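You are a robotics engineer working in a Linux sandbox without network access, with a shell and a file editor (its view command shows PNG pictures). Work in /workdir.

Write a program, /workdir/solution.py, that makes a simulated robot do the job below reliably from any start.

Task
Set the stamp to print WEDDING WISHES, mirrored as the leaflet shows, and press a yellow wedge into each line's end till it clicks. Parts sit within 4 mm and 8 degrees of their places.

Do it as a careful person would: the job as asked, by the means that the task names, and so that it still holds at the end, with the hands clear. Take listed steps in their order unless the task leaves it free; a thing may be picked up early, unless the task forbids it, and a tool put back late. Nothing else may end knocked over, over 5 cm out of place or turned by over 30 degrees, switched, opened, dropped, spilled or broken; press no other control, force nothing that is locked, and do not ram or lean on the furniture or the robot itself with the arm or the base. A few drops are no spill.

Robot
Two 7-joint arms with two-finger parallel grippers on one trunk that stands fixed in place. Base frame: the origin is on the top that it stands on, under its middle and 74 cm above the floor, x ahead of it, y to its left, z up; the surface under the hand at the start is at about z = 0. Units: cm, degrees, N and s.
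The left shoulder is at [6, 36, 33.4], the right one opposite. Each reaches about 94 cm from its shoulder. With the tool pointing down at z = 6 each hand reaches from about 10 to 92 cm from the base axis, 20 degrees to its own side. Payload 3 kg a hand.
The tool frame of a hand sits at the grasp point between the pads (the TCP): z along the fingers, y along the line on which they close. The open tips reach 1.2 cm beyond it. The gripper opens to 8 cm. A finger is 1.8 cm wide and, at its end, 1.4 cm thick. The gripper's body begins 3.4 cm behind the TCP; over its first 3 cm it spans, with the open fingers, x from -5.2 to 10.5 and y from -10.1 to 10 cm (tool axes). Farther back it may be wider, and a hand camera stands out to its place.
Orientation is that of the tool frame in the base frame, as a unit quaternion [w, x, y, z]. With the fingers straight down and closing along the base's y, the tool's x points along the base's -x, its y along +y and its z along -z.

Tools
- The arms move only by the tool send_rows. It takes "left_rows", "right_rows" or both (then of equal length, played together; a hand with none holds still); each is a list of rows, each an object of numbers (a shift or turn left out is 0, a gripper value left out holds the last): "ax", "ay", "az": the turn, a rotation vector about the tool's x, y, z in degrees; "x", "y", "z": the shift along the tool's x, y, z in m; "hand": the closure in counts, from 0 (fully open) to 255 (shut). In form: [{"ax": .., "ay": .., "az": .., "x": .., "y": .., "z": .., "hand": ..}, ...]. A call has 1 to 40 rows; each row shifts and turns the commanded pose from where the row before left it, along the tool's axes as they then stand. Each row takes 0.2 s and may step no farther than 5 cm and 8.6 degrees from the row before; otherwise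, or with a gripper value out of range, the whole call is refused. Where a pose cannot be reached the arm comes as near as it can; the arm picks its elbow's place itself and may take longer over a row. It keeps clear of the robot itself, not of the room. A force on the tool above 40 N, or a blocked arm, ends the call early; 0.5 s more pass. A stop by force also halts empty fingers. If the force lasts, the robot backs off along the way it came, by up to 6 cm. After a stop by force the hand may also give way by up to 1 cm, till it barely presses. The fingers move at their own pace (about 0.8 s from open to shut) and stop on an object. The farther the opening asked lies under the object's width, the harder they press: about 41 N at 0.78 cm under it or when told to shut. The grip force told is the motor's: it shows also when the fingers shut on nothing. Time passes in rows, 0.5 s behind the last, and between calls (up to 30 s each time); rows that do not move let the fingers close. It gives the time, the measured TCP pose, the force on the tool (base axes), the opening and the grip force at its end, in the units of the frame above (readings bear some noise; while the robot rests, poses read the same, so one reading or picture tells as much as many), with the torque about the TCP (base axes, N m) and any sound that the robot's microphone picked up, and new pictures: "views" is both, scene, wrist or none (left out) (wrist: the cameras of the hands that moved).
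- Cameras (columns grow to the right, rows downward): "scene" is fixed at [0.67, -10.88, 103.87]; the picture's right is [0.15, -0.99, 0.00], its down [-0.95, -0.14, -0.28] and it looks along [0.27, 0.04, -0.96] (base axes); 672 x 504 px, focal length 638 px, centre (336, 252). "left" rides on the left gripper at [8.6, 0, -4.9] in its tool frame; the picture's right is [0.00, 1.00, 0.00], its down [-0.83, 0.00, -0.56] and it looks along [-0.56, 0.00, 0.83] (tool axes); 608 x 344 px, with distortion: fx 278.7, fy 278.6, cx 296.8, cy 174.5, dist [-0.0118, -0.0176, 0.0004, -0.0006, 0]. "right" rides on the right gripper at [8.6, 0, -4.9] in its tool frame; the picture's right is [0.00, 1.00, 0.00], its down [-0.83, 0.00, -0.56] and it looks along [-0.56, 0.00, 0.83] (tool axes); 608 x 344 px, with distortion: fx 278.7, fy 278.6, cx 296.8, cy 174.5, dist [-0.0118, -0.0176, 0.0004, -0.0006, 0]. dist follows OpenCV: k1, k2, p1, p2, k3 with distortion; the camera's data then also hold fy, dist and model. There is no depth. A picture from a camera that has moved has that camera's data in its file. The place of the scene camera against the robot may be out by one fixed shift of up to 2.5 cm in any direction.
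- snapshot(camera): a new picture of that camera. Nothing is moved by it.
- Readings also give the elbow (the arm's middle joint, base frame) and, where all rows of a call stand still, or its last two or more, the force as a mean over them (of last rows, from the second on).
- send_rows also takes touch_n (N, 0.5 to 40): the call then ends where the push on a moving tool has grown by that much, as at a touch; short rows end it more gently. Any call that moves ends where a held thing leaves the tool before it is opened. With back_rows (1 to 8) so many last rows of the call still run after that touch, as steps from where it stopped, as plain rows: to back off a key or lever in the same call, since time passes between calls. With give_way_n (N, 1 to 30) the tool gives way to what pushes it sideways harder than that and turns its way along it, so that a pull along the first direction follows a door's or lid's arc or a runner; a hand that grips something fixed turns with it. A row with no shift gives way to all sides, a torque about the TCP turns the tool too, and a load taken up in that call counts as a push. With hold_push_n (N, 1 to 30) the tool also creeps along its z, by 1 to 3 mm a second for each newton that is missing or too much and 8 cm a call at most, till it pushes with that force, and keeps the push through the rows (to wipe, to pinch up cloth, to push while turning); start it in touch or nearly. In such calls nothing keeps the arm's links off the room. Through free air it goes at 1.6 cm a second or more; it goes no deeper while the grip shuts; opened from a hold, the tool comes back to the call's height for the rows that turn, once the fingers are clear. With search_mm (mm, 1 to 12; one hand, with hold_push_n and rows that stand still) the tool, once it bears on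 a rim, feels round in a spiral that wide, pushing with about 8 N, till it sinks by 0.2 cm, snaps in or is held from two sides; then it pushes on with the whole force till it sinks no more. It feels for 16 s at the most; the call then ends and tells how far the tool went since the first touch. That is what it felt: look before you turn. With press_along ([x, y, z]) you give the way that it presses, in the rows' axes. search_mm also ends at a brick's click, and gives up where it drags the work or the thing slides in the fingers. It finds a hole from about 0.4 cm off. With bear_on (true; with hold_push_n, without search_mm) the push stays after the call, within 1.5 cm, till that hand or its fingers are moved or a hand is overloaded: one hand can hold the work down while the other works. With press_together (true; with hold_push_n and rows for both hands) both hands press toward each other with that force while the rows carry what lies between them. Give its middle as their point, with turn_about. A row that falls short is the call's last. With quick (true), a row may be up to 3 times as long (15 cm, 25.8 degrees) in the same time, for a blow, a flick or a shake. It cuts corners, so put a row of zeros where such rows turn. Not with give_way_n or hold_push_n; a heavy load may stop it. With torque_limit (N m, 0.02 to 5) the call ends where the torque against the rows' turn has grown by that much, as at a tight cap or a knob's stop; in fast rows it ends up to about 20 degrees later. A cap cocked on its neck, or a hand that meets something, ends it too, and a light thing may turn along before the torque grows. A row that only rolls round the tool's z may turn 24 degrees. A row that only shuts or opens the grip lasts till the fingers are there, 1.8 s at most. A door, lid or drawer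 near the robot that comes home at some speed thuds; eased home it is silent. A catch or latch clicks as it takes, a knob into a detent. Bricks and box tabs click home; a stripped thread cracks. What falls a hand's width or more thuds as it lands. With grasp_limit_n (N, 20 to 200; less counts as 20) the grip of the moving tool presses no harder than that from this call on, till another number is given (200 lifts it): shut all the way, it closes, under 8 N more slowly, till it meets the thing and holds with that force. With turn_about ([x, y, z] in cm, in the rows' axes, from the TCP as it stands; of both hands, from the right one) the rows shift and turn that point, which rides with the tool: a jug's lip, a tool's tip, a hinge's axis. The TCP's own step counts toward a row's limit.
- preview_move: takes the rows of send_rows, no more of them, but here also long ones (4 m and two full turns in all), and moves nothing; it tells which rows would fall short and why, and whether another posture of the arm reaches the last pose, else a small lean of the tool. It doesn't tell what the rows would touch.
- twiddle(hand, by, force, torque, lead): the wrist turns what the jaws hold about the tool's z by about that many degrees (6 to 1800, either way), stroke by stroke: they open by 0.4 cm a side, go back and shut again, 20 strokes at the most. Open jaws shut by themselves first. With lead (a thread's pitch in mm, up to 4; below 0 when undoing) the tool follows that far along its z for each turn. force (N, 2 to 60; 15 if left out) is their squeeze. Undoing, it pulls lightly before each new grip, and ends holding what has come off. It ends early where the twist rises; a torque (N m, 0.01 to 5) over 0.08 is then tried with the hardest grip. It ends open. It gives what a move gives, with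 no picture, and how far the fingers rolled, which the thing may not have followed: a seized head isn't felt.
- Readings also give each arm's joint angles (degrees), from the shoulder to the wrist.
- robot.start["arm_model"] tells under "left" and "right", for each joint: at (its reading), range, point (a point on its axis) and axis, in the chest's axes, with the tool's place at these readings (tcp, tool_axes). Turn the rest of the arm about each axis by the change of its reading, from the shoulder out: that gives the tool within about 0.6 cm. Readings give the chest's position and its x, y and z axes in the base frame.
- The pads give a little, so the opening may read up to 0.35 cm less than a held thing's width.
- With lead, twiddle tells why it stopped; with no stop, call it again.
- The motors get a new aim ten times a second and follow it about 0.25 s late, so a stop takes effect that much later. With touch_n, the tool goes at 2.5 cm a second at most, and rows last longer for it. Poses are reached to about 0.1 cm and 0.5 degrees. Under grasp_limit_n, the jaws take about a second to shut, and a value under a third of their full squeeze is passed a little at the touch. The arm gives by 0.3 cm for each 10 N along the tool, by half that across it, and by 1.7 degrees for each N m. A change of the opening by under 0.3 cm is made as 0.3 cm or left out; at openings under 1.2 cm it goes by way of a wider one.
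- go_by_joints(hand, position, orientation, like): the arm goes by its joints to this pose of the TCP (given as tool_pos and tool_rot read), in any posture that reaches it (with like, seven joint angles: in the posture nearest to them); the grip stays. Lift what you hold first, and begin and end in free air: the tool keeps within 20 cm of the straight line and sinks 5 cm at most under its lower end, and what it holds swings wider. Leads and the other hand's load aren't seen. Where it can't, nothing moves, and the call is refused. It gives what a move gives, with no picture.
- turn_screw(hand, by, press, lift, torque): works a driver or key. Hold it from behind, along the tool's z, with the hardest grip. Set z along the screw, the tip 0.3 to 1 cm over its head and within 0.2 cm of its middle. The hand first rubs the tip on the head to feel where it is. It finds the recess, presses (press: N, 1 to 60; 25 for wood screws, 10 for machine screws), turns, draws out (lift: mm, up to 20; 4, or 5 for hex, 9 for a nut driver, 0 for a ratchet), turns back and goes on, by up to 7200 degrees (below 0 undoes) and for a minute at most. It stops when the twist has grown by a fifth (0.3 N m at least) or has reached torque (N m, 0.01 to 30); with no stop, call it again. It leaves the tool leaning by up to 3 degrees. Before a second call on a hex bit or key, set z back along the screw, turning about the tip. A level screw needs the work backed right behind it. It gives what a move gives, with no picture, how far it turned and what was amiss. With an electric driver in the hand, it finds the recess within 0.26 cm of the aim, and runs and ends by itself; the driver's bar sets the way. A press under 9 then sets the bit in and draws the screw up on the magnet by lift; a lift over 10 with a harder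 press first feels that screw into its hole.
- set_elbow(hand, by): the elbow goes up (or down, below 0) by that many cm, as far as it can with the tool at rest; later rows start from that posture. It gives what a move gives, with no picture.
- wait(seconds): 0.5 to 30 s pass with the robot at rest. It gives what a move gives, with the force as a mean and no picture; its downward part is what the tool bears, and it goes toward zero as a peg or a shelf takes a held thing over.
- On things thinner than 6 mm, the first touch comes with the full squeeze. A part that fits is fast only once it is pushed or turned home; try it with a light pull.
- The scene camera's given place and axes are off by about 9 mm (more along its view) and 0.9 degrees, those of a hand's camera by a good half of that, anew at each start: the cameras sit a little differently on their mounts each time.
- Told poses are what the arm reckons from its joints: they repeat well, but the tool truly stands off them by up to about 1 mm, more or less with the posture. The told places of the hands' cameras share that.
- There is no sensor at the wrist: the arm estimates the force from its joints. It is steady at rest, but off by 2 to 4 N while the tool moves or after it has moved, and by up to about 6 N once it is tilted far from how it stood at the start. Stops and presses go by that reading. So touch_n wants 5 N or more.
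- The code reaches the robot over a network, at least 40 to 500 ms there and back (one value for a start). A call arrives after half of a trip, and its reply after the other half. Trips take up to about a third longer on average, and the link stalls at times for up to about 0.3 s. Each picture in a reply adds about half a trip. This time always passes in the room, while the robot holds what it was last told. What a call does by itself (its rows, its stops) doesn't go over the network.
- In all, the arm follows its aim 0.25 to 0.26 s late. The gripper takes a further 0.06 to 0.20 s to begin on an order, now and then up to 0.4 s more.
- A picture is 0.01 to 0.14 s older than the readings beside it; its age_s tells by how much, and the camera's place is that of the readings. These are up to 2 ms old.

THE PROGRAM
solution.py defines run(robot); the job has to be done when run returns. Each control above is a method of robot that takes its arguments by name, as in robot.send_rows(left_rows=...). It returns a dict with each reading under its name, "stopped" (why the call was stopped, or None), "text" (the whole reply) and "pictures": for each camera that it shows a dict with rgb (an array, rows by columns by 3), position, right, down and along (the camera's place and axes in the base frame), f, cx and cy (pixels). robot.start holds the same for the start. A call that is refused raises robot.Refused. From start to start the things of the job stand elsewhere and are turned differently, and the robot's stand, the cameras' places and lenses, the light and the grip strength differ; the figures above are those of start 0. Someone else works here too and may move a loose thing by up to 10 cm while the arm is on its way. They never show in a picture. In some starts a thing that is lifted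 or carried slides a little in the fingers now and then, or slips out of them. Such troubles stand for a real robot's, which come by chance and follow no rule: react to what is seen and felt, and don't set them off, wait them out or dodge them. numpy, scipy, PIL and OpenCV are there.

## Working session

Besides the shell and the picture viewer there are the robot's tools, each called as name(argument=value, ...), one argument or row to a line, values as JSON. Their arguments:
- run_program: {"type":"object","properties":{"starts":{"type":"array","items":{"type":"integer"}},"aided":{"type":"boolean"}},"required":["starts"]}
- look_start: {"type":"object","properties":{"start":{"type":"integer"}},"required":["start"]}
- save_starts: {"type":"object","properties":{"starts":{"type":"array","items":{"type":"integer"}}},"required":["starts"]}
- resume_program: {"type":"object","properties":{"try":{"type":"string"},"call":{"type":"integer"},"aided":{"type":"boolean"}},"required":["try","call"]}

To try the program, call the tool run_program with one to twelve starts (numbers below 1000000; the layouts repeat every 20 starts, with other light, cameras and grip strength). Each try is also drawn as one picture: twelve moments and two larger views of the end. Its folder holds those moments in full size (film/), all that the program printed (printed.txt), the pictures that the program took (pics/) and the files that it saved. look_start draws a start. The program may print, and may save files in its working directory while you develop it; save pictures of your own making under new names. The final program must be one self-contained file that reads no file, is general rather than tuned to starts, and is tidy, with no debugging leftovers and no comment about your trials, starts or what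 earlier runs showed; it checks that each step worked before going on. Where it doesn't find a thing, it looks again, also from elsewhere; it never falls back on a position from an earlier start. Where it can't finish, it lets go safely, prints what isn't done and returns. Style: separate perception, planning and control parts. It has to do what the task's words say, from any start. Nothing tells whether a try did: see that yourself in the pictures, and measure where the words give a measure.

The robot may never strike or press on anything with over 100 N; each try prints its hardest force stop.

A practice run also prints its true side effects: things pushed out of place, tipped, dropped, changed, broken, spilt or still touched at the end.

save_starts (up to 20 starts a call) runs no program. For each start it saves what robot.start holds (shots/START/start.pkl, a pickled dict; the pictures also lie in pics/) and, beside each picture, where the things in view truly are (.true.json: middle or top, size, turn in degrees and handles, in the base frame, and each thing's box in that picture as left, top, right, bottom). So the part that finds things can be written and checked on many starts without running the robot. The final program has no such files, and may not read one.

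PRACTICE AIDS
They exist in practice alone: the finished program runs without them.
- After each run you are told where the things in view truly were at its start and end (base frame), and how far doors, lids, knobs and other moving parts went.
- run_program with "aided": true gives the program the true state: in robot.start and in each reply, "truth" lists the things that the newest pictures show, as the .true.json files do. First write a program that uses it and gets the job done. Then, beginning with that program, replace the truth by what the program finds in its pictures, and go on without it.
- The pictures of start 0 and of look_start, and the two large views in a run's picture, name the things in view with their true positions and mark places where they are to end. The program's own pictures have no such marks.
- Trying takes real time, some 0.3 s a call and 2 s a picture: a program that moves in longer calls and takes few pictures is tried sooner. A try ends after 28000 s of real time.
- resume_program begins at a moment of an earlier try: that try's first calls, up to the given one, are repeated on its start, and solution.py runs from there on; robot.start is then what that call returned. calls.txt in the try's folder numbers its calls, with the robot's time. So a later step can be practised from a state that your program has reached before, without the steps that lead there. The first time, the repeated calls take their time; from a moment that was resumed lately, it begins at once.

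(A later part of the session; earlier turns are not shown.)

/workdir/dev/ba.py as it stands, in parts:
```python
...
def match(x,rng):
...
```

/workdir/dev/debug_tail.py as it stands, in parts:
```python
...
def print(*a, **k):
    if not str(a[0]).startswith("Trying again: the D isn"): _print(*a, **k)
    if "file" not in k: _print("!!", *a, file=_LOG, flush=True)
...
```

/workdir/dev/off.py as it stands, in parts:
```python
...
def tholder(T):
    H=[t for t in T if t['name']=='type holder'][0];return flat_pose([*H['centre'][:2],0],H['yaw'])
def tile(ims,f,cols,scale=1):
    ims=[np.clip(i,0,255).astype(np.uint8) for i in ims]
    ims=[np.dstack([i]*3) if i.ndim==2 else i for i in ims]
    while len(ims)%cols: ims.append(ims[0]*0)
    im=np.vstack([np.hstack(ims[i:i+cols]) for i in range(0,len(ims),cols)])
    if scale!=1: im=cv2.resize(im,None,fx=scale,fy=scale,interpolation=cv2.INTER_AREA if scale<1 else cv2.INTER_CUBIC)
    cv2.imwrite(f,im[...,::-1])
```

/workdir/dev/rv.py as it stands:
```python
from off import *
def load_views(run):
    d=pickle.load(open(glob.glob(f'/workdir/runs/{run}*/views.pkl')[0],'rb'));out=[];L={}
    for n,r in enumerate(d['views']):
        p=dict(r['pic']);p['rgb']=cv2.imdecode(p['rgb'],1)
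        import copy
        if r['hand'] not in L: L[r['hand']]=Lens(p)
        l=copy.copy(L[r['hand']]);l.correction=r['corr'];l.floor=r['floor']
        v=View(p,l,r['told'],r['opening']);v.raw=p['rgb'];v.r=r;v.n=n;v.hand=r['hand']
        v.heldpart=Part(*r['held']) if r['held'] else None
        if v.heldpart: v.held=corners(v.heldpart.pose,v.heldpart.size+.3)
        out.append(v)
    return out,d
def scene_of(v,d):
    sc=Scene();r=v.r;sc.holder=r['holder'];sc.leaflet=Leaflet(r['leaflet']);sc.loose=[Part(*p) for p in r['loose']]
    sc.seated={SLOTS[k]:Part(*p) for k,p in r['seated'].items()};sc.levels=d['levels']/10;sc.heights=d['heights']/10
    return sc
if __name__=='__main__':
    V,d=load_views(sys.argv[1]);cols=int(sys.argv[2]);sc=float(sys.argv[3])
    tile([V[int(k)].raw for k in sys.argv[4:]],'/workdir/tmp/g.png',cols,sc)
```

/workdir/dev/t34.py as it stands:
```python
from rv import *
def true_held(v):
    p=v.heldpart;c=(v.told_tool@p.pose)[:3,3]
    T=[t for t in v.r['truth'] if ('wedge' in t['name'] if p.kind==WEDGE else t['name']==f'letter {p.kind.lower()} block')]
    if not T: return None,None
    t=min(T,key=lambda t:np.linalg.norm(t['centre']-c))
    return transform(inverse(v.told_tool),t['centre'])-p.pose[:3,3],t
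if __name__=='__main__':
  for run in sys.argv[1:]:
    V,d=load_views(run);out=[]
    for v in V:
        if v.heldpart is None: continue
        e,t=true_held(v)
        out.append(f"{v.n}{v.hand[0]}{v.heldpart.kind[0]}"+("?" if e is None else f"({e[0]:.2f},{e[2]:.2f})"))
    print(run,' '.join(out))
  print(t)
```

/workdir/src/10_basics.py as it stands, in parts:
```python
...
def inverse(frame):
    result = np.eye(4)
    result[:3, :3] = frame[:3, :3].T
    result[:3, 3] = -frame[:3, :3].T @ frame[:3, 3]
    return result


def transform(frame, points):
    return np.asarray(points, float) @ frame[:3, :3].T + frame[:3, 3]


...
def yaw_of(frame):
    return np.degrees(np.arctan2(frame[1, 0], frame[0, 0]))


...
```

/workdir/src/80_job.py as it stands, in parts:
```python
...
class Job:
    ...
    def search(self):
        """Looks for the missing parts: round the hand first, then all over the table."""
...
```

run_program(
  starts=[100,101,102,103,104,105,106,108,110,119],
  aided=true,
)

```text
start 100: the program ran to its end; ended at 1313 s after 805 calls; force stops 0; side effects: none; picture: runs/015_start100/film.png
truly, at the start (base frame, cm): type holder middle [35.3, -11.7, 1.4], turned -175.0 degrees; letter w block middle [29.2, -44.0, 1.5], turned -84.0 degrees; letter e block middle [31.4, 31.6, 1.1], turned 175.0 degrees; letter d block middle [36.4, -50.7, 1.5], turned -88.0 degrees; letter d block middle [34.8, 15.3, 1.5], turned 56.0 degrees; letter i block middle [25.9, 23.4, 1.5], turned 47.0 degrees; letter n block middle [35.9, -36.7, 1.5], turned -84.0 degrees; letter g block middle [43.0, 13.5, 1.5], turned -97.0 degrees; letter w block middle [47.6, -46.3, 1.5], turned 24.0 degrees; letter i block middle [25.1, 11.5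, 1.5], turned -99.0 degrees; letter s block middle [29.4, -51.0, 1.5], turned -79.0 degrees; letter h block middle [36.1, -43.7, 1.5], turned -91.0 degrees; letter e block middle [23.9, 28.9, 1.1], turned 70.0 degrees; letter s block middle [33.8, 22.7, 1.5], turned 135.0 degrees; locking wedge middle [43.0, 6.5, 1.3], turned -90.0 degrees; locking wedge middle [28.9, -37.0, 1.3], turned -88.0 degrees
truly, at the end (base frame, cm): type holder middle [34.5, -11.7, 1.4], turned -176.0 degrees; letter w block middle [28.6, -14.2, 2.9], turned -176.0 degrees; letter e block middle [36.4, -9.5, 2.9], turned -175.0 degrees; letter d block middle [32.2, -13.9, 2.9], turned -176.0 degrees; letter d block middle [34.0, -13.7, 2.9], turned -176.0 degrees; letter i block middle [31.0, -9.9, 2.9], turned -176.0 degrees; letter n block middle [37.7, -13.5, 2.9], turned 5.0 degrees; letter g block middle [39.5, -13.2, 3.3], turned -175.0 degrees; letter w block middle [29.2, -10.0, 2.9], turned -176.0 degrees; letter i block middle [35.9, -13.6, 2.9], turned 5.0 degrees; letter s block middle [32.8, -9.7, 2.9], turned 5.0 degrees; letter h block middle [34.6, -9.6, 2.9], turned 5.0 degrees; letter e block middle [30.4, -14.1, 2.9], turned -176.0 degrees; letter s block middle [38.3, -9.4, 2.9], turned -176.0 degrees; locking wedge middle [41.1, -13.2, 2.7], turned 5.0 degrees; locking wedge middle [46.3, -2.9, 0.9], turned -1.0 degrees
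Trying again: the E isn't where it was
Trying again: the wedge doesn't go into the groove
Trying again: the wedge can't be taken as planned
Trying again: the wedge doesn't go into the groove
Stopping: neither hand can bring the wedge to its place
Not seated: wedge
seated 14 views 77 real 2053s

start 101: the program ran to its end; ended at 1061 s after 623 calls; force stops 0; side effects: none; picture: runs/015_start101/film.png
truly, at the start (base frame, cm): type holder middle [37.7, -7.0, 1.4], turned 109.0 degrees; letter w block middle [29.0, -34.5, 1.5], turned -86.0 degrees; letter e block middle [38.6, 32.6, 1.5], turned 166.0 degrees; letter d block middle [36.0, -41.5, 1.5], turned -90.0 degrees; letter d block middle [38.2, 24.1, 1.5], turned 88.0 degrees; letter i block middle [32.5, 16.0, 1.5], turned 87.0 degrees; letter n block middle [36.0, -27.5, 1.5], turned -86.0 degrees; letter g block middle [43.2, 21.7, 1.5], turned -95.0 degrees; letter w block middle [43.8, -50.8, 1.1], turned -44.0 degrees; letter i block middle [32.9, 24.5, 1.5], turned 18.0 degrees; letter s block middle [29.0, -41.5, 1.5], turned -81.0 degrees; letter h block middle [36.0, -34.5, 1.5], turned -93.0 degrees; letter e block middle [28.7, 32.0, 1.5], turned -134.0 degrees; letter s block middle [29.0, 21.5, 1.5], turned -91.0 degrees; locking wedge middle [43.4, 14.7, 1.3], turned -88.0 degrees; locking wedge middle [29.0, -27.5, 1.3], turned -90.0 degrees
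truly, at the end (base frame, cm): type holder middle [37.6, -6.6, 1.4], turned 109.0 degrees; letter w block middle [33.7, -1.5, 2.9], turned 108.0 degrees; letter e block middle [34.3, -3.2, 2.9], turned 109.0 degrees; letter d block middle [35.4, -6.6, 2.9], turned 109.0 degrees; letter d block middle [34.8, -4.9, 2.9], turned 109.0 degrees; letter i block middle [36.0, -8.3, 2.9], turned 109.0 degrees; letter n block middle [36.6, -10.0, 2.9], turned -71.0 degrees; letter g block middle [37.1, -11.8, 2.9], turned 109.0 degrees; letter w block middle [37.9, -1.0, 2.9], turned 109.0 degrees; letter i block middle [38.5, -2.8, 2.9], turned 109.0 degrees; letter s block middle [40.8, -9.7, 2.9], turned -71.0 degrees; letter h block middle [39.6, -6.2, 2.9], turned -72.0 degrees; letter e block middle [40.2, -8.0, 2.9], turned 109.0 degrees; letter s block middle [39.1, -4.5, 2.9], turned -71.0 degrees; locking wedge middle [41.3, -11.1, 2.7], turned -71.0 degrees; locking wedge middle [37.7, -13.3, 2.7], turned -71.0 degrees
Trying again: the left arm refused to move: it found no way there; nothing moved
Trying again: the left arm refused to move: it found no way there; nothing moved
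Trying again: the left arm refused to move: it found no way there; nothing moved
The stamp is set and locked.
seated 15 views 68 real 1602s

start 102: the program ran to its end; ended at 742 s after 508 calls; force stops 0; side effects: none; picture: runs/015_start102/film.png
truly, at the start (base frame, cm): type holder middle [29.4, 2.8, 1.4], turned -94.0 degrees; letter w block middle [28.4, -24.2, 1.5], turned -95.0 degrees; letter e block middle [23.6, 42.9, 1.5], turned 86.0 degrees; letter d block middle [34.3, -32.2, 1.5], turned -99.0 degrees; letter d block middle [24.8, 52.8, 1.1], turned 31.0 degrees; letter i block middle [35.5, 31.6, 1.5], turned 83.0 degrees; letter n block middle [36.4, -18.4, 1.5], turned -95.0 degrees; letter g block middle [41.4, 33.3, 1.5], turned -97.0 degrees; letter w block middle [45.5, -27.1, 1.5], turned -35.0 degrees; letter i block middle [23.1, 28.2, 1.5], turned -75.0 degrees; letter s block middle [27.4, -31.1, 1.5], turned -90.0 degrees; letter h block middle [35.3, -25.3, 1.5], turned -102.0 degrees; letter e block middle [28.5, 29.0, 1.5], turned -70.0 degrees; letter s block middle [36.5, 49.5, 1.1], turned -153.0 degrees; locking wedge middle [41.4, 26.3, 1.3], turned -90.0 degrees; locking wedge middle [29.5, -17.3, 1.3], turned -99.0 degrees
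truly, at the end (base frame, cm): type holder middle [29.5, 2.8, 1.4], turned -94.0 degrees; letter w block middle [31.0, -3.5, 2.9], turned -94.0 degrees; letter e block middle [23.6, 42.9, 1.5], turned 86.0 degrees; letter d block middle [31.3, 0.1, 2.9], turned -94.0 degrees; letter d block middle [31.5, 1.9, 2.9], turned -94.0 degrees; letter i block middle [43.0, -3.3, 1.1], turned 90.0 degrees; letter n block middle [36.4, -18.4, 1.5], turned -95.0 degrees; letter g block middle [41.4, 33.3, 1.5], turned -97.0 degrees; letter w block middle [45.5, -27.1, 1.5], turned -35.0 degrees; letter i block middle [40.1, 2.8, 1.1], turned -60.0 degrees; letter s block middle [27.4, -31.1, 1.5], turned -90.0 degrees; letter h block middle [35.3, -25.3, 1.5], turned -102.0 degrees; letter e block middle [31.2, -1.7, 2.9], turned -94.0 degrees; letter s block middle [36.5, 49.5, 1.1], turned -153.0 degrees; locking wedge middle [41.4, 26.3, 1.3], turned -90.0 degrees; locking wedge middle [29.5, -17.3, 1.3], turned -99.0 degrees
Trying again: the place of the I is out of this hand's reach
Trying again: the place of the I is out of this hand's reach
Trying again: the place of the I is out of this hand's reach
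Trying again: the place of the I is out of this hand's reach
Trying again: the place of the I is out of this hand's reach
Trying again: the place of the I is out of this hand's reach
Trying again: the place of the I is out of this hand's reach
Trying again: the place of the I is out of this hand's reach
Trying again: the place of the I is out of this hand's reach
Trying again: the place of the I is out of this hand's reach
Trying again: the place of the I is out of this hand's reach
Trying again: the place of the I is out of this hand's reach
Stopping: the I couldn't be seated
Not seated: I, N, G, W, I, S, H, E, S, wedge, wedge
seated 4 views 47 real 1124s

start 103: the program ran to its end; ended at 841 s after 594 calls; force stops 0; side effects: none; picture: runs/015_start103/film.png
truly, at the start (base frame, cm): type holder middle [34.2, 6.2, 1.4], turned 94.0 degrees; letter w block middle [27.7, -24.5, 1.5], turned -84.0 degrees; letter e block middle [24.5, 33.2, 1.5], turned -165.0 degrees; letter d block middle [34.9, -31.3, 1.5], turned -88.0 degrees; letter d block middle [30.8, 27.2, 1.5], turned 62.0 degrees; letter i block middle [36.6, 35.5, 1.5], turned -1.0 degrees; letter n block middle [34.5, -17.3, 1.5], turned -84.0 degrees; letter g block middle [43.0, 33.5, 1.5], turned -97.0 degrees; letter w block middle [40.9, -29.4, 1.5], turned 49.0 degrees; letter i block middle [34.0, 41.9, 1.5], turned -45.0 degrees; letter s block middle [27.9, -31.5, 1.5], turned -79.0 degrees; letter h block middle [34.7, -24.3, 1.5], turned -91.0 degrees; letter e block middle [21.8, 27.0, 1.1], turned 18.0 degrees; letter s block middle [28.3, 52.6, 1.1], turned 160.0 degrees; locking wedge middle [43.0, 26.5, 1.3], turned -90.0 degrees; locking wedge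 middle [27.5, -17.5, 1.3], turned -88.0 degrees
truly, at the end (base frame, cm): type holder middle [34.3, 6.5, 1.4], turned 95.0 degrees; letter w block middle [36.0, 11.9, 2.9], turned 95.0 degrees; letter e block middle [36.5, 4.7, 2.9], turned 95.0 degrees; letter d block middle [32.2, 7.0, 2.9], turned 95.0 degrees; letter d block middle [32.1, 8.8, 2.9], turned 95.0 degrees; letter i block middle [36.1, 10.1, 2.9], turned 95.0 degrees; letter n block middle [32.5, 3.5, 2.9], turned -86.0 degrees; letter g block middle [32.7, 1.6, 2.9], turned 95.0 degrees; letter w block middle [31.9, 12.4, 2.9], turned 95.0 degrees; letter i block middle [32.4, 5.2, 2.9], turned -85.0 degrees; letter s block middle [36.3, 8.3, 2.9], turned -85.0 degrees; letter h block middle [36.4, 6.5, 2.9], turned -85.0 degrees; letter e block middle [32.0, 10.6, 2.9], turned 95.0 degrees; letter s block middle [36.7, 2.8, 2.9], turned 95.0 degrees; locking wedge middle [36.8, 1.2, 2.7], turned -85.0 degrees; locking wedge middle [32.8, 0.0, 2.7], turned -86.0 degrees
The stamp is set and locked.
seated 15 views 73 real 1357s

start 104: the program ran to its end; ended at 1061 s after 630 calls; force stops 0; side effects: none; picture: runs/015_start104/film.png
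truly, at the start (base frame, cm): type holder middle [29.1, -7.0, 1.4], turned 34.0 degrees; letter w block middle [29.0, -39.5, 1.5], turned -86.0 degrees; letter e block middle [32.0, 11.1, 1.5], turned -112.0 degrees; letter d block middle [36.0, -46.5, 1.5], turned -90.0 degrees; letter d block middle [37.9, 21.8, 1.5], turned 152.0 degrees; letter i block middle [28.6, 28.5, 1.5], turned -173.0 degrees; letter n block middle [36.0, -32.5, 1.5], turned -86.0 degrees; letter g block middle [43.0, 18.5, 1.5], turned -97.0 degrees; letter w block middle [51.3, -41.2, 1.1], turned -170.0 degrees; letter i block middle [29.2, 36.8, 1.1], turned 55.0 degrees; letter s block middle [29.0, -46.5, 1.5], turned -81.0 degrees; letter h block middle [36.0, -39.5, 1.5], turned -93.0 degrees; letter e block middle [27.1, 14.8, 1.5], turned 169.0 degrees; letter s block middle [36.7, 33.6, 1.1], turned 36.0 degrees; locking wedge middle [43.0, 11.5, 1.3], turned -90.0 degrees; locking wedge middle [29.0, -32.5, 1.3], turned -90.0 degrees
truly, at the end (base frame, cm): type holder middle [29.9, -6.4, 1.4], turned 34.0 degrees; letter w block middle [35.4, -5.2, 2.9], turned 34.0 degrees; letter e block middle [32.3, -2.4, 2.9], turned 34.0 degrees; letter d block middle [29.3, -4.3, 2.9], turned 34.0 degrees; letter d block middle [30.8, -3.3, 2.9], turned 34.0 degrees; letter i block middle [33.9, -6.2, 2.9], turned -146.0 degrees; letter n block middle [26.3, -6.3, 2.9], turned -146.0 degrees; letter g block middle [24.8, -7.4, 2.9], turned 34.0 degrees; letter w block middle [33.8, -1.3, 2.9], turned 34.0 degrees; letter i block middle [27.8, -5.3, 2.9], turned 34.0 degrees; letter s block middle [27.9, -10.2, 2.9], turned -146.0 degrees; letter h block middle [30.9, -8.2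, 2.9], turned -146.0 degrees; letter e block middle [29.4, -9.2, 2.9], turned 34.0 degrees; letter s block middle [32.4, -7.2, 2.9], turned 34.0 degrees; locking wedge middle [26.5, -11.2, 2.7], turned -146.0 degrees; locking wedge middle [23.5, -8.3, 2.7], turned -146.0 degrees
Trying again: the G isn't where it was
The stamp is set and locked.
seated 15 views 73 real 1658s

start 105: the program ran to its end; ended at 1065 s after 605 calls; force stops 0; side effects: none; picture: runs/015_start105/film.png
truly, at the start (base frame, cm): type holder middle [38.5, 1.7, 1.4], turned 37.0 degrees; letter w block middle [29.0, -24.5, 1.5], turned -86.0 degrees; letter e block middle [28.4, 49.3, 1.1], turned -104.0 degrees; letter d block middle [36.0, -31.5, 1.5], turned -90.0 degrees; letter d block middle [27.3, 34.8, 1.5], turned 15.0 degrees; letter i block middle [24.7, 38.7, 1.5], turned 175.0 degrees; letter n block middle [36.0, -17.5, 1.5], turned -86.0 degrees; letter g block middle [43.0, 33.5, 1.5], turned -97.0 degrees; letter w block middle [40.9, -41.6, 1.1], turned 33.0 degrees; letter i block middle [28.2, 44.5, 1.5], turned -143.0 degrees; letter s block middle [29.0, -31.5, 1.5], turned -81.0 degrees; letter h block middle [36.0, -24.5, 1.5], turned -93.0 degrees; letter e block middle [31.0, 29.9, 1.5], turned -40.0 degrees; letter s block middle [27.1, 27.0, 1.5], turned 1.0 degrees; locking wedge middle [43.0, 26.5, 1.3], turned -90.0 degrees; locking wedge middle [29.0, -17.5, 1.3], turned -90.0 degrees
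truly, at the end (base frame, cm): type holder middle [39.6, 2.5, 1.4], turned 38.0 degrees; letter w block middle [43.1, 7.8, 2.9], turned 38.0 degrees; letter e block middle [39.2, -0.4, 2.9], turned 37.0 degrees; letter d block middle [40.3, 5.6, 2.9], turned 37.0 degrees; letter d block middle [38.8, 4.5, 2.9], turned 37.0 degrees; letter i block middle [43.5, 2.9, 2.9], turned 37.0 degrees; letter n block middle [36.0, 2.3, 2.9], turned -143.0 degrees; letter g block middle [34.5, 1.2, 2.9], turned 38.0 degrees; letter w block middle [44.9, 4.0, 2.9], turned 37.0 degrees; letter i block middle [37.4, 3.4, 2.9], turned -143.0 degrees; letter s block middle [42.1, 1.8, 2.9], turned -143.0 degrees; letter h block middle [40.6, 0.7, 2.9], turned -143.0 degrees; letter e block middle [41.7, 6.7, 2.9], turned 37.0 degrees; letter s block middle [37.7, -1.5, 2.9], turned 37.0 degrees; locking wedge middle [36.5, -2.5, 2.7], turned -143.0 degrees; locking wedge middle [33.2, 0.2, 2.7], turned -142.0 degrees
Trying again: the I slipped out of the left hand
The stamp is set and locked.
seated 15 views 70 real 1628s

start 106: the program ran to its end; ended at 549 s after 393 calls; force stops 0; side effects: none; picture: runs/015_start106/film.png
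truly, at the start (base frame, cm): type holder middle [37.7, 6.5, 1.4], turned 72.0 degrees; letter w block middle [28.1, -19.8, 1.5], turned -80.0 degrees; letter e block middle [32.9, 46.0, 1.5], turned 70.0 degrees; letter d block middle [35.8, -26.0, 1.5], turned -84.0 degrees; letter d block middle [30.6, 31.8, 1.5], turned 70.0 degrees; letter i block middle [37.2, 56.1, 1.1], turned 157.0 degrees; letter n block middle [34.3, -12.1, 1.5], turned -80.0 degrees; letter g block middle [43.9, 37.5, 1.5], turned -94.0 degrees; letter w block middle [39.7, -22.9, 1.5], turned 170.0 degrees; letter i block middle [26.2, 47.6, 1.5], turned 171.0 degrees; letter s block middle [28.8, -26.7, 1.5], turned -75.0 degrees; letter h block middle [35.1, -19.1, 1.5], turned -87.0 degrees; letter e block middle [31.4, 36.7, 1.5], turned -15.0 degrees; letter s block middle [29.2, 43.0, 1.5], turned -98.0 degrees; locking wedge middle [44.3, 30.5, 1.3], turned -87.0 degrees; locking wedge middle [27.4, -12.8, 1.3], turned -84.0 degrees
truly, at the end (base frame, cm): type holder middle [37.9, 6.7, 1.4], turned 71.0 degrees; letter w block middle [37.9, 13.2, 2.9], turned 71.0 degrees; letter e block middle [37.3, 11.5, 2.9], turned 71.0 degrees; letter d block middle [36.1, 8.1, 2.9], turned 71.0 degrees; letter d block middle [36.8, 9.8, 2.9], turned 71.0 degrees; letter i block middle [37.2, 56.1, 1.1], turned 157.0 degrees; letter n block middle [35.1, 4.6, 2.9], turned -109.0 degrees; letter g block middle [34.5, 2.9, 2.9], turned 72.0 degrees; letter w block middle [41.5, 11.0, 2.9], turned 72.0 degrees; letter i block middle [35.6, 6.4, 2.9], turned 71.0 degrees; letter s block middle [28.8, -26.7, 1.5], turned -75.0 degrees; letter h block middle [35.1, -19.1, 1.5], turned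 -87.0 degrees; letter e block middle [31.4, 36.7, 1.5], turned -15.0 degrees; letter s block middle [29.2, 43.0, 1.5], turned -98.0 degrees; locking wedge middle [44.3, 30.5, 1.3], turned -87.0 degrees; locking wedge middle [27.4, -12.8, 1.3], turned -84.0 degrees
Trying again: the I isn't where it was
Stopping: neither hand can bring the I to its place
Not seated: I, S, H, E, S, wedge, wedge
seated 8 views 49 real 876s

start 108: the program ran to its end; ended at 1084 s after 797 calls; force stops 0; side effects: none; picture: runs/015_start108/film.png
truly, at the start (base frame, cm): type holder middle [35.3, -12.2, 1.4], turned -36.0 degrees; letter w block middle [28.5, -39.4, 1.5], turned -78.0 degrees; letter e block middle [28.5, 35.3, 1.1], turned -10.0 degrees; letter d block middle [36.4, -45.4, 1.5], turned -82.0 degrees; letter d block middle [33.1, 26.3, 1.5], turned 50.0 degrees; letter i block middle [23.4, 35.5, 1.1], turned -113.0 degrees; letter n block middle [34.5, -31.5, 1.5], turned -78.0 degrees; letter g block middle [41.7, 14.8, 1.5], turned -106.0 degrees; letter w block middle [40.4, -43.4, 1.5], turned 19.0 degrees; letter i block middle [29.5, 13.1, 1.5], turned -64.0 degrees; letter s block middle [29.5, -46.3, 1.5], turned -73.0 degrees; letter h block middle [35.5, -38.4, 1.5], turned -85.0 degrees; letter e block middle [24.9, 12.7, 1.5], turned -22.0 degrees; letter s block middle [27.1, 27.8, 1.5], turned 137.0 degrees; locking wedge middle [40.6, 7.8, 1.3], turned -99.0 degrees; locking wedge middle [27.6, -32.5, 1.3], turned -82.0 degrees
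truly, at the end (base frame, cm): type holder middle [35.9, -12.7, 1.4], turned -36.0 degrees; letter w block middle [38.9, -17.4, 2.9], turned -36.0 degrees; letter e block middle [33.0, -13.2, 2.9], turned -36.0 degrees; letter d block middle [37.7, -11.4, 2.9], turned -36.0 degrees; letter d block middle [39.1, -12.5, 2.9], turned -36.0 degrees; letter i block middle [37.4, -16.4, 2.9], turned 144.0 degrees; letter n block middle [34.7, -9.3, 2.9], turned 144.0 degrees; letter g block middle [33.3, -8.3, 2.9], turned -36.0 degrees; letter w block middle [42.0, -14.7, 2.9], turned -36.0 degrees; letter i block middle [36.2, -10.4, 2.9], turned 144.0 degrees; letter s block middle [31.6, -12.1, 2.9], turned 144.0 degrees; letter h block middle [34.5, -14.2, 2.9], turned 144.0 degrees; letter e block middle [40.6, -13.6, 2.9], turned -36.0 degrees; letter s block middle [36.0, -15.3, 2.9], turned -36.0 degrees; locking wedge middle [31.9, -7.3, 2.7], turned 144.0 degrees; locking wedge middle [30.3, -11.1, 2.7], turned 143.0 degrees
Trying again: the right arm refused to move: it found no way there; nothing moved
Trying again: the right arm refused to move: it found no way there; nothing moved
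Trying again: the right arm refused to move: it found no way there; nothing moved
Trying again: the wedge doesn't go into the groove
Trying again: the wedge doesn't go into the groove
The stamp is set and locked.
seated 15 views 78 real 1790s

start 110: the program ran to its end; ended at 1005 s after 610 calls; force stops 1, the hardest at 42 N; side effects: none; picture: runs/015_start110/film.png
truly, at the start (base frame, cm): type holder middle [37.1, -3.1, 1.4], turned 44.0 degrees; letter w block middle [29.0, -34.5, 1.5], turned -86.0 degrees; letter e block middle [35.4, 40.5, 1.1], turned -126.0 degrees; letter d block middle [36.0, -41.5, 1.5], turned -90.0 degrees; letter d block middle [24.4, 38.8, 1.1], turned 117.0 degrees; letter i block middle [27.3, 18.3, 1.5], turned -69.0 degrees; letter n block middle [36.0, -27.5, 1.5], turned -86.0 degrees; letter g block middle [43.0, 23.5, 1.5], turned -97.0 degrees; letter w block middle [36.6, -49.8, 1.1], turned 28.0 degrees; letter i block middle [25.5, 28.4, 1.5], turned 28.0 degrees; letter s block middle [29.0, -41.5, 1.5], turned -81.0 degrees; letter h block middle [36.0, -34.5, 1.5], turned -93.0 degrees; letter e block middle [34.2, 18.1, 1.5], turned 93.0 degrees; letter s block middle [30.6, 32.6, 1.5], turned 3.0 degrees; locking wedge middle [43.0, 16.5, 1.3], turned -90.0 degrees; locking wedge middle [29.0, -27.5, 1.3], turned -90.0 degrees
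truly, at the end (base frame, cm): type holder middle [37.5, -2.9, 1.4], turned 45.0 degrees; letter w block middle [40.5, 2.9, 2.9], turned 44.0 degrees; letter e block middle [37.5, -5.7, 2.9], turned 44.0 degrees; letter d block middle [36.6, -0.9, 2.9], turned 45.0 degrees; letter d block middle [37.9, 0.3, 2.9], turned 45.0 degrees; letter i block middle [35.3, -2.2, 2.9], turned -135.0 degrees; letter n block middle [34.0, -3.4, 2.9], turned -135.0 degrees; letter g block middle [32.7, -4.7, 2.9], turned 44.0 degrees; letter w block middle [42.6, -0.6, 2.9], turned 44.0 degrees; letter i block middle [41.4, -1.9, 2.9], turned 44.0 degrees; letter s block middle [36.2, -7.0, 2.9], turned -136.0 degrees; letter h block middle [38.8, -4.4, 2.9], turned -135.0 degrees; letter e block middle [39.2, 1.6, 2.9], turned 45.0 degrees; letter s block middle [40.1, -3.2, 2.9], turned 44.0 degrees; locking wedge middle [35.0, -8.2, 2.7], turned -136.0 degrees; locking wedge middle [31.5, -5.9, 2.7], turned -135.0 degrees
Trying again: stopped in row 1 (left hand): the force on the tool passed its limit at 42 N (the readings are from after the stop); the commanded pose is now the measured one
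The stamp is set and locked.
seated 15 views 71 real 1596s

start 119: the program ran to its end; ended at 1073 s after 754 calls; force stops 0; side effects: none; picture: runs/015_start119/film.png
truly, at the start (base frame, cm): type holder middle [29.0, 3.6, 1.4], turned -164.0 degrees; letter w block middle [28.1, -24.6, 1.5], turned -92.0 degrees; letter e block middle [25.2, 31.3, 1.5], turned 156.0 degrees; letter d block middle [34.2, -32.3, 1.5], turned -96.0 degrees; letter d block middle [34.9, 28.7, 1.5], turned 101.0 degrees; letter i block middle [26.2, 37.2, 1.5], turned 35.0 degrees; letter n block middle [35.8, -18.4, 1.5], turned -92.0 degrees; letter g block middle [43.0, 33.5, 1.5], turned -97.0 degrees; letter w block middle [41.3, -35.3, 1.5], turned 91.0 degrees; letter i block middle [24.4, 41.4, 1.5], turned -91.0 degrees; letter s block middle [27.3, -31.5, 1.5], turned -87.0 degrees; letter h block middle [35.0, -25.3, 1.5], turned -99.0 degrees; letter e block middle [24.6, 27.1, 1.5], turned -79.0 degrees; letter s block middle [27.6, 53.0, 1.1], turned 164.0 degrees; locking wedge middle [43.0, 26.5, 1.3], turned -90.0 degrees; locking wedge middle [28.9, -17.6, 1.3], turned -96.0 degrees
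truly, at the end (base frame, cm): type holder middle [28.2, 3.3, 1.4], turned -165.0 degrees; letter w block middle [22.8, -0.2, 2.9], turned -165.0 degrees; letter e block middle [24.5, 0.3, 2.9], turned -165.0 degrees; letter d block middle [28.0, 1.2, 2.9], turned -165.0 degrees; letter d block middle [26.3, 0.7, 2.9], turned -165.0 degrees; letter i block middle [29.8, 1.7, 2.9], turned -165.0 degrees; letter n block middle [31.5, 2.2, 2.9], turned 15.0 degrees; letter g block middle [33.3, 2.6, 2.9], turned -165.0 degrees; letter w block middle [22.6, 4.0, 2.9], turned -165.0 degrees; letter i block middle [24.4, 4.4, 2.9], turned 15.0 degrees; letter s block middle [26.1, 4.9, 2.9], turned 15.0 degrees; letter h block middle [27.9, 5.3, 2.9], turned 15.0 degrees; letter e block middle [29.6, 5.8, 2.9], turned -165.0 degrees; letter s block middle [31.3, 6.3, 2.9], turned -165.0 degrees; locking wedge middle [32.9, 6.8, 2.7], turned 15.0 degrees; locking wedge middle [34.9, 3.0, 2.7], turned 16.0 degrees
Trying again: the E isn't where it was
Trying again: the right arm refused to move: it found no way there; nothing moved
Trying again: the wedge doesn't go into the groove
Trying again: the wedge doesn't go into the groove
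The stamp is set and locked.
seated 15 views 78 real 1753s
```

```bash
cd /workdir; cat > dev/lg.sh <<'EOF'
#!/bin/bash
# lg.sh run pattern occurrence before after
f=/workdir/runs/$1/log.txt; n=$(grep -n -- "$2" $f | sed -n "${3}p" | cut -d: -f1)
sed -n "$((n-$4)),$((n+$5))p" $f | sed 's/ j\[[^]]*\]//; s/ de[0-9]* *//; s/^ *//; s/, /,/g; s/stopped in row \([0-9]*\).*row.s line.*/TOUCH/' | cut -c1-${6:-150}
EOF
chmod +x dev/lg.sh; grep "locate_seated\|locate_held" runs/015_start100/log.txt | sed 's/ *= locate_//; s/, /,/g; s/\[[0-9.]*s\]//' | sed -n '11,14p;25,40p'; dev/lg.sh 015_start100 "> insert.*wedge" 1 3 16; cd dev; python3 t34.py 015_start100 015_start108 015_start119 015_start105| cut -c1-700
```

```text
held view41 N[0.28,0.11,1.39] turn[0.0,180.0,-0.0] s0.97 
seated view42 N[-3.02,2.03,2.9] turn[0.5,-0.8,0.7] s0.97 
held view44 G[-0.29,0.03,1.42] turn[-0.0,-180.0,0.0] s0.94 
seated view45 G[-4.66,2.04,2.9] turn[0.7,-0.3,0.4] s0.99 
held view66 S[-0.2,0.04,1.39] turn[-0.0,180.0,0.0] s0.97 
seated view67 S[-3.91,-2.02,2.9] turn[-0.3,0.2,-0.1] s0.98 
held view69 wedge[-0.37,-0.07,1.52] turn[180.0,0.0,-0.0] s0.94 
held view73 wedge[0.42,0.07,1.5] turn[-0.0,-180.0,-0.0] s0.82 
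held view75 wedge[0.36,-0.04,1.52] turn[-180.0,0.0,-0.0] s0.94 
seated view76 wedge[-6.3,2.06,2.7] turn[0.0,0.0,0.0] s0.00 
view69 left held wedge[-0.38,0.0,1.5] turn[180.0,0.0,0.0] s0.00
= track_holder  True [0.0s]
= locate_held view69 wedge[-0.37,-0.07,1.52] turn[180.0,0.0,-0.0] s0.94 [0.1s]
> insert  wedge[-6.3,2.06,2.7] turn[0.0,0.0,0.0] s0.00 1.10
#674 t1126.5 l 2r [41.91,-13.15,7.21,4.59,0.11] o2.1 F[0.2,0.1,-2.2]
#675 t1128.3 l 5r [41.89,-13.15,5.44,4.59,0.11] o2.1 F[-0.1,0.0,-0.8]
#676 t1129.9 l 4r [40.79,-13.19,5.37,4.59,0.0] o2.1 F[2.0,-0.1,-2.3]
#677 t1131.4 l 3r [40.87,-13.27,5.01,4.59,0.0] o2.1 F[-0.7,-0.2,-2.2]TOUCH
#678 t1132.4 l 1r [40.78,-13.17,5.33,4.59,0.11] o2.1 F[1.3,-1.2,-3.9]
#679 t1133.4 l 1r [40.68,-13.29,5.44,5.04,-0.46] o2.1 F[1.0,-0.1,-3.4]
#680 t1134.9 l 3r [40.71,-13.39,5.09,5.04,-0.46] o2.1 F[0.8,-1.0,-2.3]TOUCH
#681 t1135.9 l 1r [40.71,-13.29,5.37,5.04,-0.35] o2.1 F[0.2,1.7,-4.1]
#682 t1136.8 l 1r [40.63,-13.18,5.36,4.59,0.0] o2.1 F[1.2,-0.9,-4.2]
#683 t1138.3 l 3r [40.68,-13.21,5.02,4.59,0.0] o2.1 F[0.1,0.1,-2.4]TOUCH
#684 t1139.2 l 1r [40.67,-13.21,5.34,4.59,0.0] o2.1 F[0.3,-0.6,-2.7]
#685 t1140.3 l 1r [40.83,-13.25,5.44,4.59,0.11] o2.1 F[-0.1,0.2,-2.1]
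#686 t1141.6 l 3r [40.86,-13.25,5.04,4.59,0.11] o2.1 F[1.3,-1.4,-4.5]TOUCH
#687 t1142.7 l 1r [40.82,-13.23,5.45,4.59,0.11] o2.1 F[0.5,-2.0,-4.2]
#688 t1143.6 l 1r [40.91,-13.12,5.33,5.16,0.11] o2.1 F[-0.5,-0.7,-3.2]
#689 t1145.1 l 3r [40.94,-13.2,5.04,5.16,0.11] o2.1 F[0.7,0.0,-1.3]TOUCH
015_start100 20lW(-0.05,-0.04) 25lE(0.06,0.01) 29lD(0.04,0.01) 33lD(-0.06,-0.01) 37lI(0.02,-0.04) 41rN(-0.03,0.17) 44lG(0.02,-0.04) 48lW(0.00,-0.02) 52lI(0.03,-0.06) 56lS(-0.00,-0.08) 60lH(0.09,0.01) 63rE(0.06,0.16) 66rS(-0.09,0.13) 69lw(0.02,0.03) 73rw(-0.05,0.20) 75rw(0.07,0.18)
015_start108 20lW(-0.03,-0.07) 23rE(0.03,0.18) 26rD(-0.06,0.14) 30lD(-0.10,-0.08) 34lI(0.03,-0.07) 37lN(-0.06,-0.04) 41lG(-0.01,-0.11) 45lW(0.03,-0.17) 49lI(-0.02,0.10) 53lS(-0.11,-0.11) 57lH(0.02,-0.09) 61lE(-0.15,-0.14) 65lS(-0.03,-0.07) 68lw(-0.04,-0.08) 70lw(-0.07,-0.10) 74lw(-0.02,-0.13) 76lw(-0.15,-0.08)
015_start119 19lW(-0.07,0.02) 24rE(0.14,0.40) 27rD(0.08,0.23) 30lD(-0.03,-0.03) 34lI(0.00,0.20) 37lN(-0.07,-0.00) 41lG(-0.10,0.02) 45rW(0.09,0.27) 49rI(0.08,0.23) 53rS(0.11,0.28) 57rH(0.16,0.23) 61rE(-0.03,0.53) 65rS(0.03,0.27) 68lw(-0.07,0.05) 70lw(-0.04,0.06) 74rw(0.12,0.27) 76rw(-0.03,0.25)
015_start105 19lW(-0.00,-0.07) 22rE(-0.00,0.05) 25lD(-0.06,-0.00) 29rD(0.08,0.13) 34rI(0.13,0.13) 37lN(0.03,-0.09) 41rG(0.09,0.10) 45lW(0.07,-0.00) 49rI(-0.15,0.12) 52lS(0.02,-0.01) 55lH(-0.03,0.01) 59rE(0.19,0.10) 62rS(-0.13,0.45) 65lw(-0.04,-0.04) 68rw(0.03,0.08)
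{'name': 'locking wedge', 'centre': [35.7, -3.2, 7.2], 'size': [1.2, 2.2, 1.8], 'yaw': -143.0, 'tilt': 0, 'foot_top_z': [6.2, 8.1]}
```

```bash
cd /workdir/dev; cat > t37.py <<'EOF'
from rv import *
ims=[]
for run,ns in (('015_start100',(69,73,76)),('015_start108',(68,70,76)),('015_start119',(68,70,76))):
    V,d=load_views(run)
    for n in ns:
        v=V[n];H=[t for t in v.r['truth'] if t['name']=='type holder'][0];th=tholder(v.r['truth'])
        print(run,n,v.hand,'holder est-true',(inverse(th)@v.r['holder'])[:2,3].round(2),round(yaw_of(inverse(th)@v.r['holder']),1),'floor',round(v.lens.floor,2),v.lens.correction[:3,3].round(2),
          [(t['name'][7],transform(inverse(th),t['centre']).round(1).tolist(),t.get('tilt')) for t in v.r['truth'] if t['name'][:8] in('letter g','letter s') and transform(inverse(th),t['centre'])[0]<-3 and abs(transform(inverse(th),t['centre'])[1])<3])
        ims.append(v.raw[90:344,150:450])
tile(ims,'/workdir/tmp/g.png',3,1.35)
EOF
python3 t37.py; for r in 100 108 119; do grep -A60 "> insert.*wedge" ../runs/015_start$r/log.txt | grep -E "TOUCH|row's line|insert|snap|!!" | awk '{ if ($1==">") printf "\ninsert: "; else if ($1=="!!") printf "!! "; else printf "%s ", $7}'; echo; done
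```

```text
015_start100 69 left holder est-true [-0.07  0.1 ] -0.4 floor -0.01 [ 0.19 -0.1   0.67] [('g', [-4.7, 2.1, 2.9], 0), ('s', [-3.9, -2.1, 2.9], 0)]
015_start100 73 right holder est-true [0.   0.02] -0.3 floor 0.2 [ 0.07  0.72 -0.64] [('g', [-4.7, 2.0, 2.9], 0), ('s', [-3.9, -2.1, 2.9], 0)]
015_start100 76 right holder est-true [-0.16  0.05] 0.4 floor 0.2 [ 0.07  0.72 -0.64] [('g', [-4.9, 1.8, 3.3], 29), ('s', [-4.0, -2.0, 2.9], 0)]
015_start108 68 left holder est-true [-0.09 -0.02] -0.3 floor -0.09 [-0.24  0.32 -0.44] [('g', [-4.9, 2.1, 2.9], 0), ('s', [-4.0, -2.0, 2.9], 0)]
015_start108 70 left holder est-true [-0.08 -0.03] -0.2 floor -0.09 [-0.24  0.32 -0.44] [('g', [-4.7, 2.0, 2.9], 0), ('s', [-4.0, -2.0, 2.9], 0)]
015_start108 76 left holder est-true [-0.09 -0.01] -0.3 floor -0.09 [-0.24  0.32 -0.44] [('g', [-4.7, 2.0, 2.9], 0), ('s', [-3.9, -2.1, 2.9], 0)]
015_start119 68 left holder est-true [ 0.09 -0.12] 0.6 floor 0.05 [-0.01  0.01  0.44] [('g', [-4.8, 1.9, 2.9], 0), ('s', [-3.8, -2.1, 2.9], 0)]
015_start119 70 left holder est-true [ 0.   -0.09] 0.5 floor 0.05 [-0.01  0.01  0.44] [('g', [-5.4, 2.0, 2.9], 0), ('s', [-3.8, -2.1, 2.9], 0)]
015_start119 76 right holder est-true [ 0.1  -0.21] 0.5 floor 0.25 [-0.18  0.29 -0.01] [('g', [-4.6, 2.0, 2.9], 0), ('s', [-4.1, -2.1, 2.9], 0)]

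insert: 5.01, 5.09, 5.02, 5.04, 5.04, 5.07, 5.11, !! !! 
insert: 5.05, 5.05, 5.24, 5.05, 5.2, 5.02, 5.19, !! 
insert: 4.35, !! !! !! 

insert: 5.0, 5.03, 5.0, 5.03, 5.02, 4.99, 5.01, !! 2.29, 
insert: 4.01, 
insert: 5.02, 5.03, 5.02, 5.01, 5.04, 5.01, 5.04, !! 2.33, 
insert: 4.95, 4.06, !! !! 

insert: 5.04, 5.04, 5.08, 5.04, 5.04, 5.05, 5.06, !! 2.35, 
insert: 5.08, 5.11, 5.08, 4.21, 
insert: 5.24, 5.07, 5.22, 5.11, 5.22, 5.09, 5.29, !! 
insert: 5.25, 4.33, !! !! 
```

View /workdir/tmp/g.png

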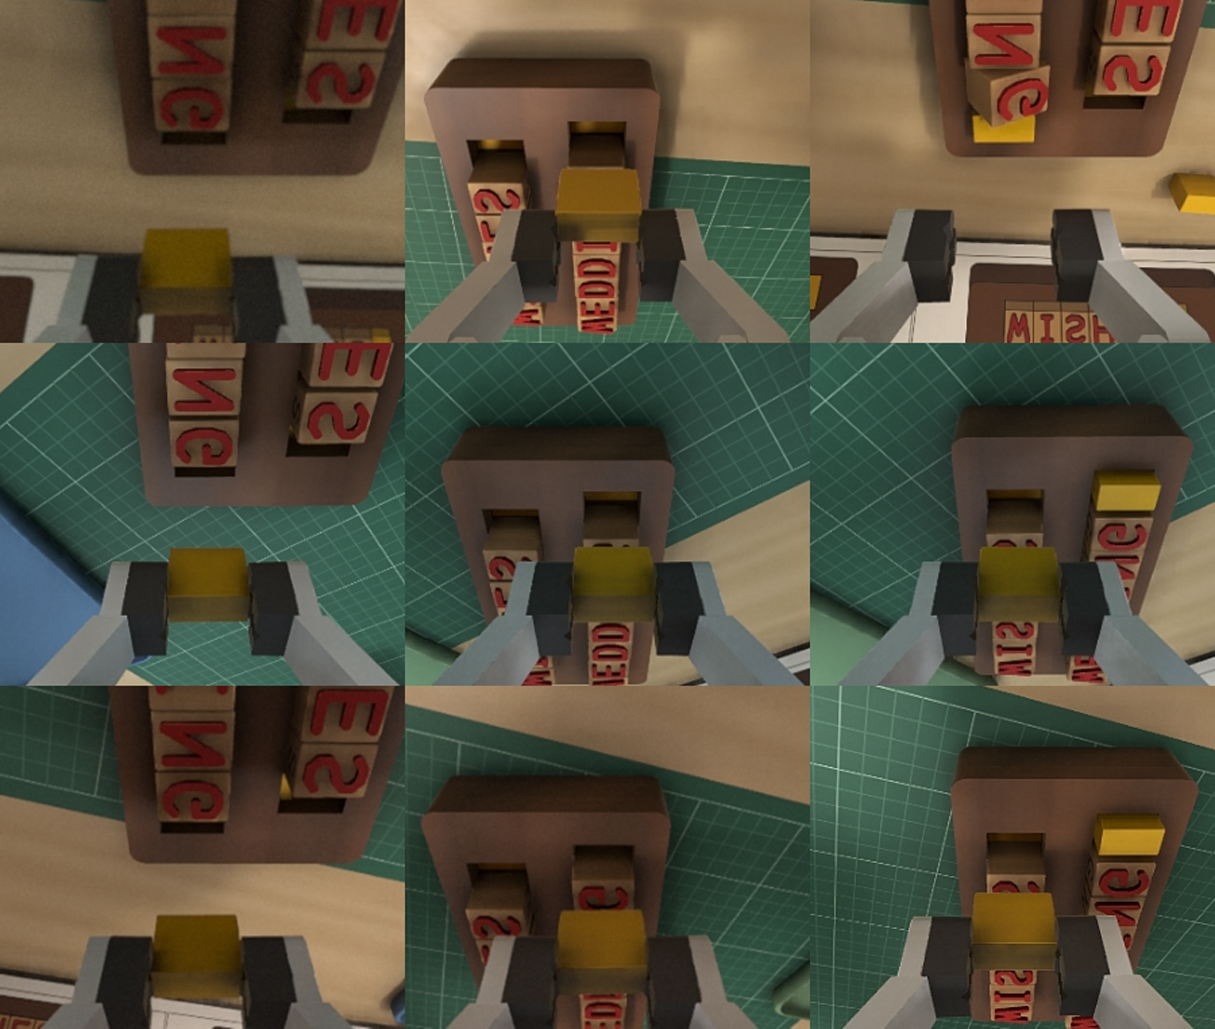

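```bash
cd /workdir; cat > dev/ins.py <<'EOF'
import re,sys,glob
for f in sorted(glob.glob(f'/workdir/runs/{sys.argv[1]}*/log.txt')):
    out=[];cur=None;hand='';y=''
    for l in open(f):
        if l.startswith('> insert'): cur=[l.split()[2][0],0];out.append(cur)
        elif 'locate_held' in l:
            m=re.search(r'\[(-?[\d.]+), (-?[\d.]+)',l);y=m.group(2) if m else '?'
        elif cur and re.match(r' +#\d+ t',l):
            if len(cur)==2: cur+= [l.split()[2],'']
            if "row's line" in l and float(re.search(r'\[[^,]+, [^,]+, ([^,]+),',l).group(1))>4.75: cur[1]+=1
        elif 'locate_seated' in l and cur:
            m=re.search(r'view\d+ (\w)\w*\[(-?[\d.]+), (-?[\d.]+)',l)
            if m and (m.group(1)=='G' or m.group(1)=='S' and float(m.group(2))<-2): cur[3]='(%.2f)'%(float(m.group(2))+(4.675 if m.group(1)=='G' else 3.785))
            cur=None
        elif l.startswith(('>','!!')) and not l.startswith('> press'): cur=None
    print(f.split('/')[3][4:],' '.join(f"{c[2]}{c[0]}{c[1] or ''}{c[3]}" for c in out if len(c)>2))
EOF
python3 dev/ins.py 012; python3 dev/ins.py 015; dev/lg.sh 015_start100 "> insert.*wedge" 3 2 20 110
```

```text
start19 ll2 ll ll ll rr ll ll(-0.38) rr rr rr rr rr ll7 ll1 ll1 ll1 ll1 ll1 ll1 ll1 rr
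start4 rr rr rr ll ll ll1 ll(-0.04) ll rr1 ll ll ll ll3 ll1
start5 ll rr ll rr rr ll rr(-0.07) ll ll ll rr rr2(0.08) ll2 rr
start9 ll2 ll ll ll ll ll5
start100 lW lE lD lD lI1 rN1 lG(0.01) lW lI lS lH rE rS(-0.12) lw7 rw7 rw
start101 lW rE rD lD rI lN lG(-0.08) lW rI rS lH rE lS(-0.10) lw2 rw
start102 lW rE lD rD
start103 rW rE rD rD lI lN lG(-0.12) rW rI lS lH1 rE lS(-0.06) lw rw
start104 rW rE rD lD lI lN lG(-0.03) lW rI lS lH lE lS1(-0.03) lw lw
start105 lW rE lD rD rI lN rG(-0.16) lW rI lS lH rE rS(-0.08) lw rw
start106 rW rE rD lD rI lN rG(-0.04) lW
start108 lW rE rD lD lI lN lG(-0.16) lW lI lS lH lE lS(-0.15) lw7 lw lw7 lw1
start110 lW rE rD1 rD rI lN rG(-0.04) rW rI rS lH rE1 rS(-0.05) lw2 lw rw
start119 lW rE rD lD lI lN lG(-0.06) rW rI rS rH rE rS1(-0.06) lw7 lw3 rw7 rw1
= track_holder  True [0.0s]
= locate_held view75 wedge[0.36,-0.04,1.52] turn[-180.0,0.0,-0.0] s0.94 [0.1s]
> insert  wedge[-6.3,2.06,2.7] turn[0.0,0.0,0.0] s0.00 1.10
#790 t1289.7 r 1r [42.58,-13.13,7.46,4.47,0.11] o2.08 F[-2.5,-1.9,1.0]
#791 t1291.5 r 5r [42.6,-13.16,5.61,4.47,0.11] o2.08 F[-2.6,-2.1,0.9]
#792 t1293.1 r 4r [41.43,-13.22,5.57,4.47,0.02] o2.08 F[-1.7,-2.0,0.4]
#793 t1294.5 r 3r [41.44,-13.25,4.55,4.47,0.02] o2.08 F[-1.4,-1.5,0.7]
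> press  4.22
#794 t1295.7 r 2r [41.46,-13.21,4.46,4.47,0.01] o2.08 F[-2.7,-3.0,7.9]
#795 t1296.7 r 1r [41.47,-13.21,4.45,4.36,0.13] o2.08 F[-4.7,-3.8,12.1]
#796 t1297.7 r 1r [41.48,-13.22,4.35,4.47,0.01] o2.08 F[-3.0,-4.7,14.6]snap  
#797 t1298.6 r 1r [41.48,-13.21,4.35,4.47,0.13] o2.08 F[-1.4,-1.9,1.5]
#798 t1299.8 r 1r [41.45,-13.23,4.34,4.47,-0.22] o2.68 F[-1.4,-1.6,0.7]
#799 t1301.4 r 4r [41.4,-13.23,8.8,4.47,-0.22] o2.68 F[-1.4,-1.5,0.6]
#800 t1302.4 r 1r [41.4,-13.24,8.79,4.47,-0.22] o2.68 F[-1.4,-1.4,0.6]
view76 right held None
= track_holder  True [0.0s]
= locate_seated view76 wedge[-6.3,2.06,2.7] turn[0.0,0.0,0.0] s0.00 [0.0s]
!! Stopping: neither hand can bring the wedge to its place
#801 t1305.4 r 5r [37.62,-27.53,18.52,-10.44,-0.32] o2.68 F[-1.5,-1.5,0.3]
#802 t1307.1 r 5r [33.85,-41.72,28.38,-24.96,-0.2] o2.68 F[-1.7,-0.7,-0.2]
#803 joints [-1,-49,-11,167,-10,61,21] 
#804 t1311.0 r 5r [29.94,-55.96,38.23,-40.13,-0.24] o2.68 F[-2.1,-1.0,1.3]
```

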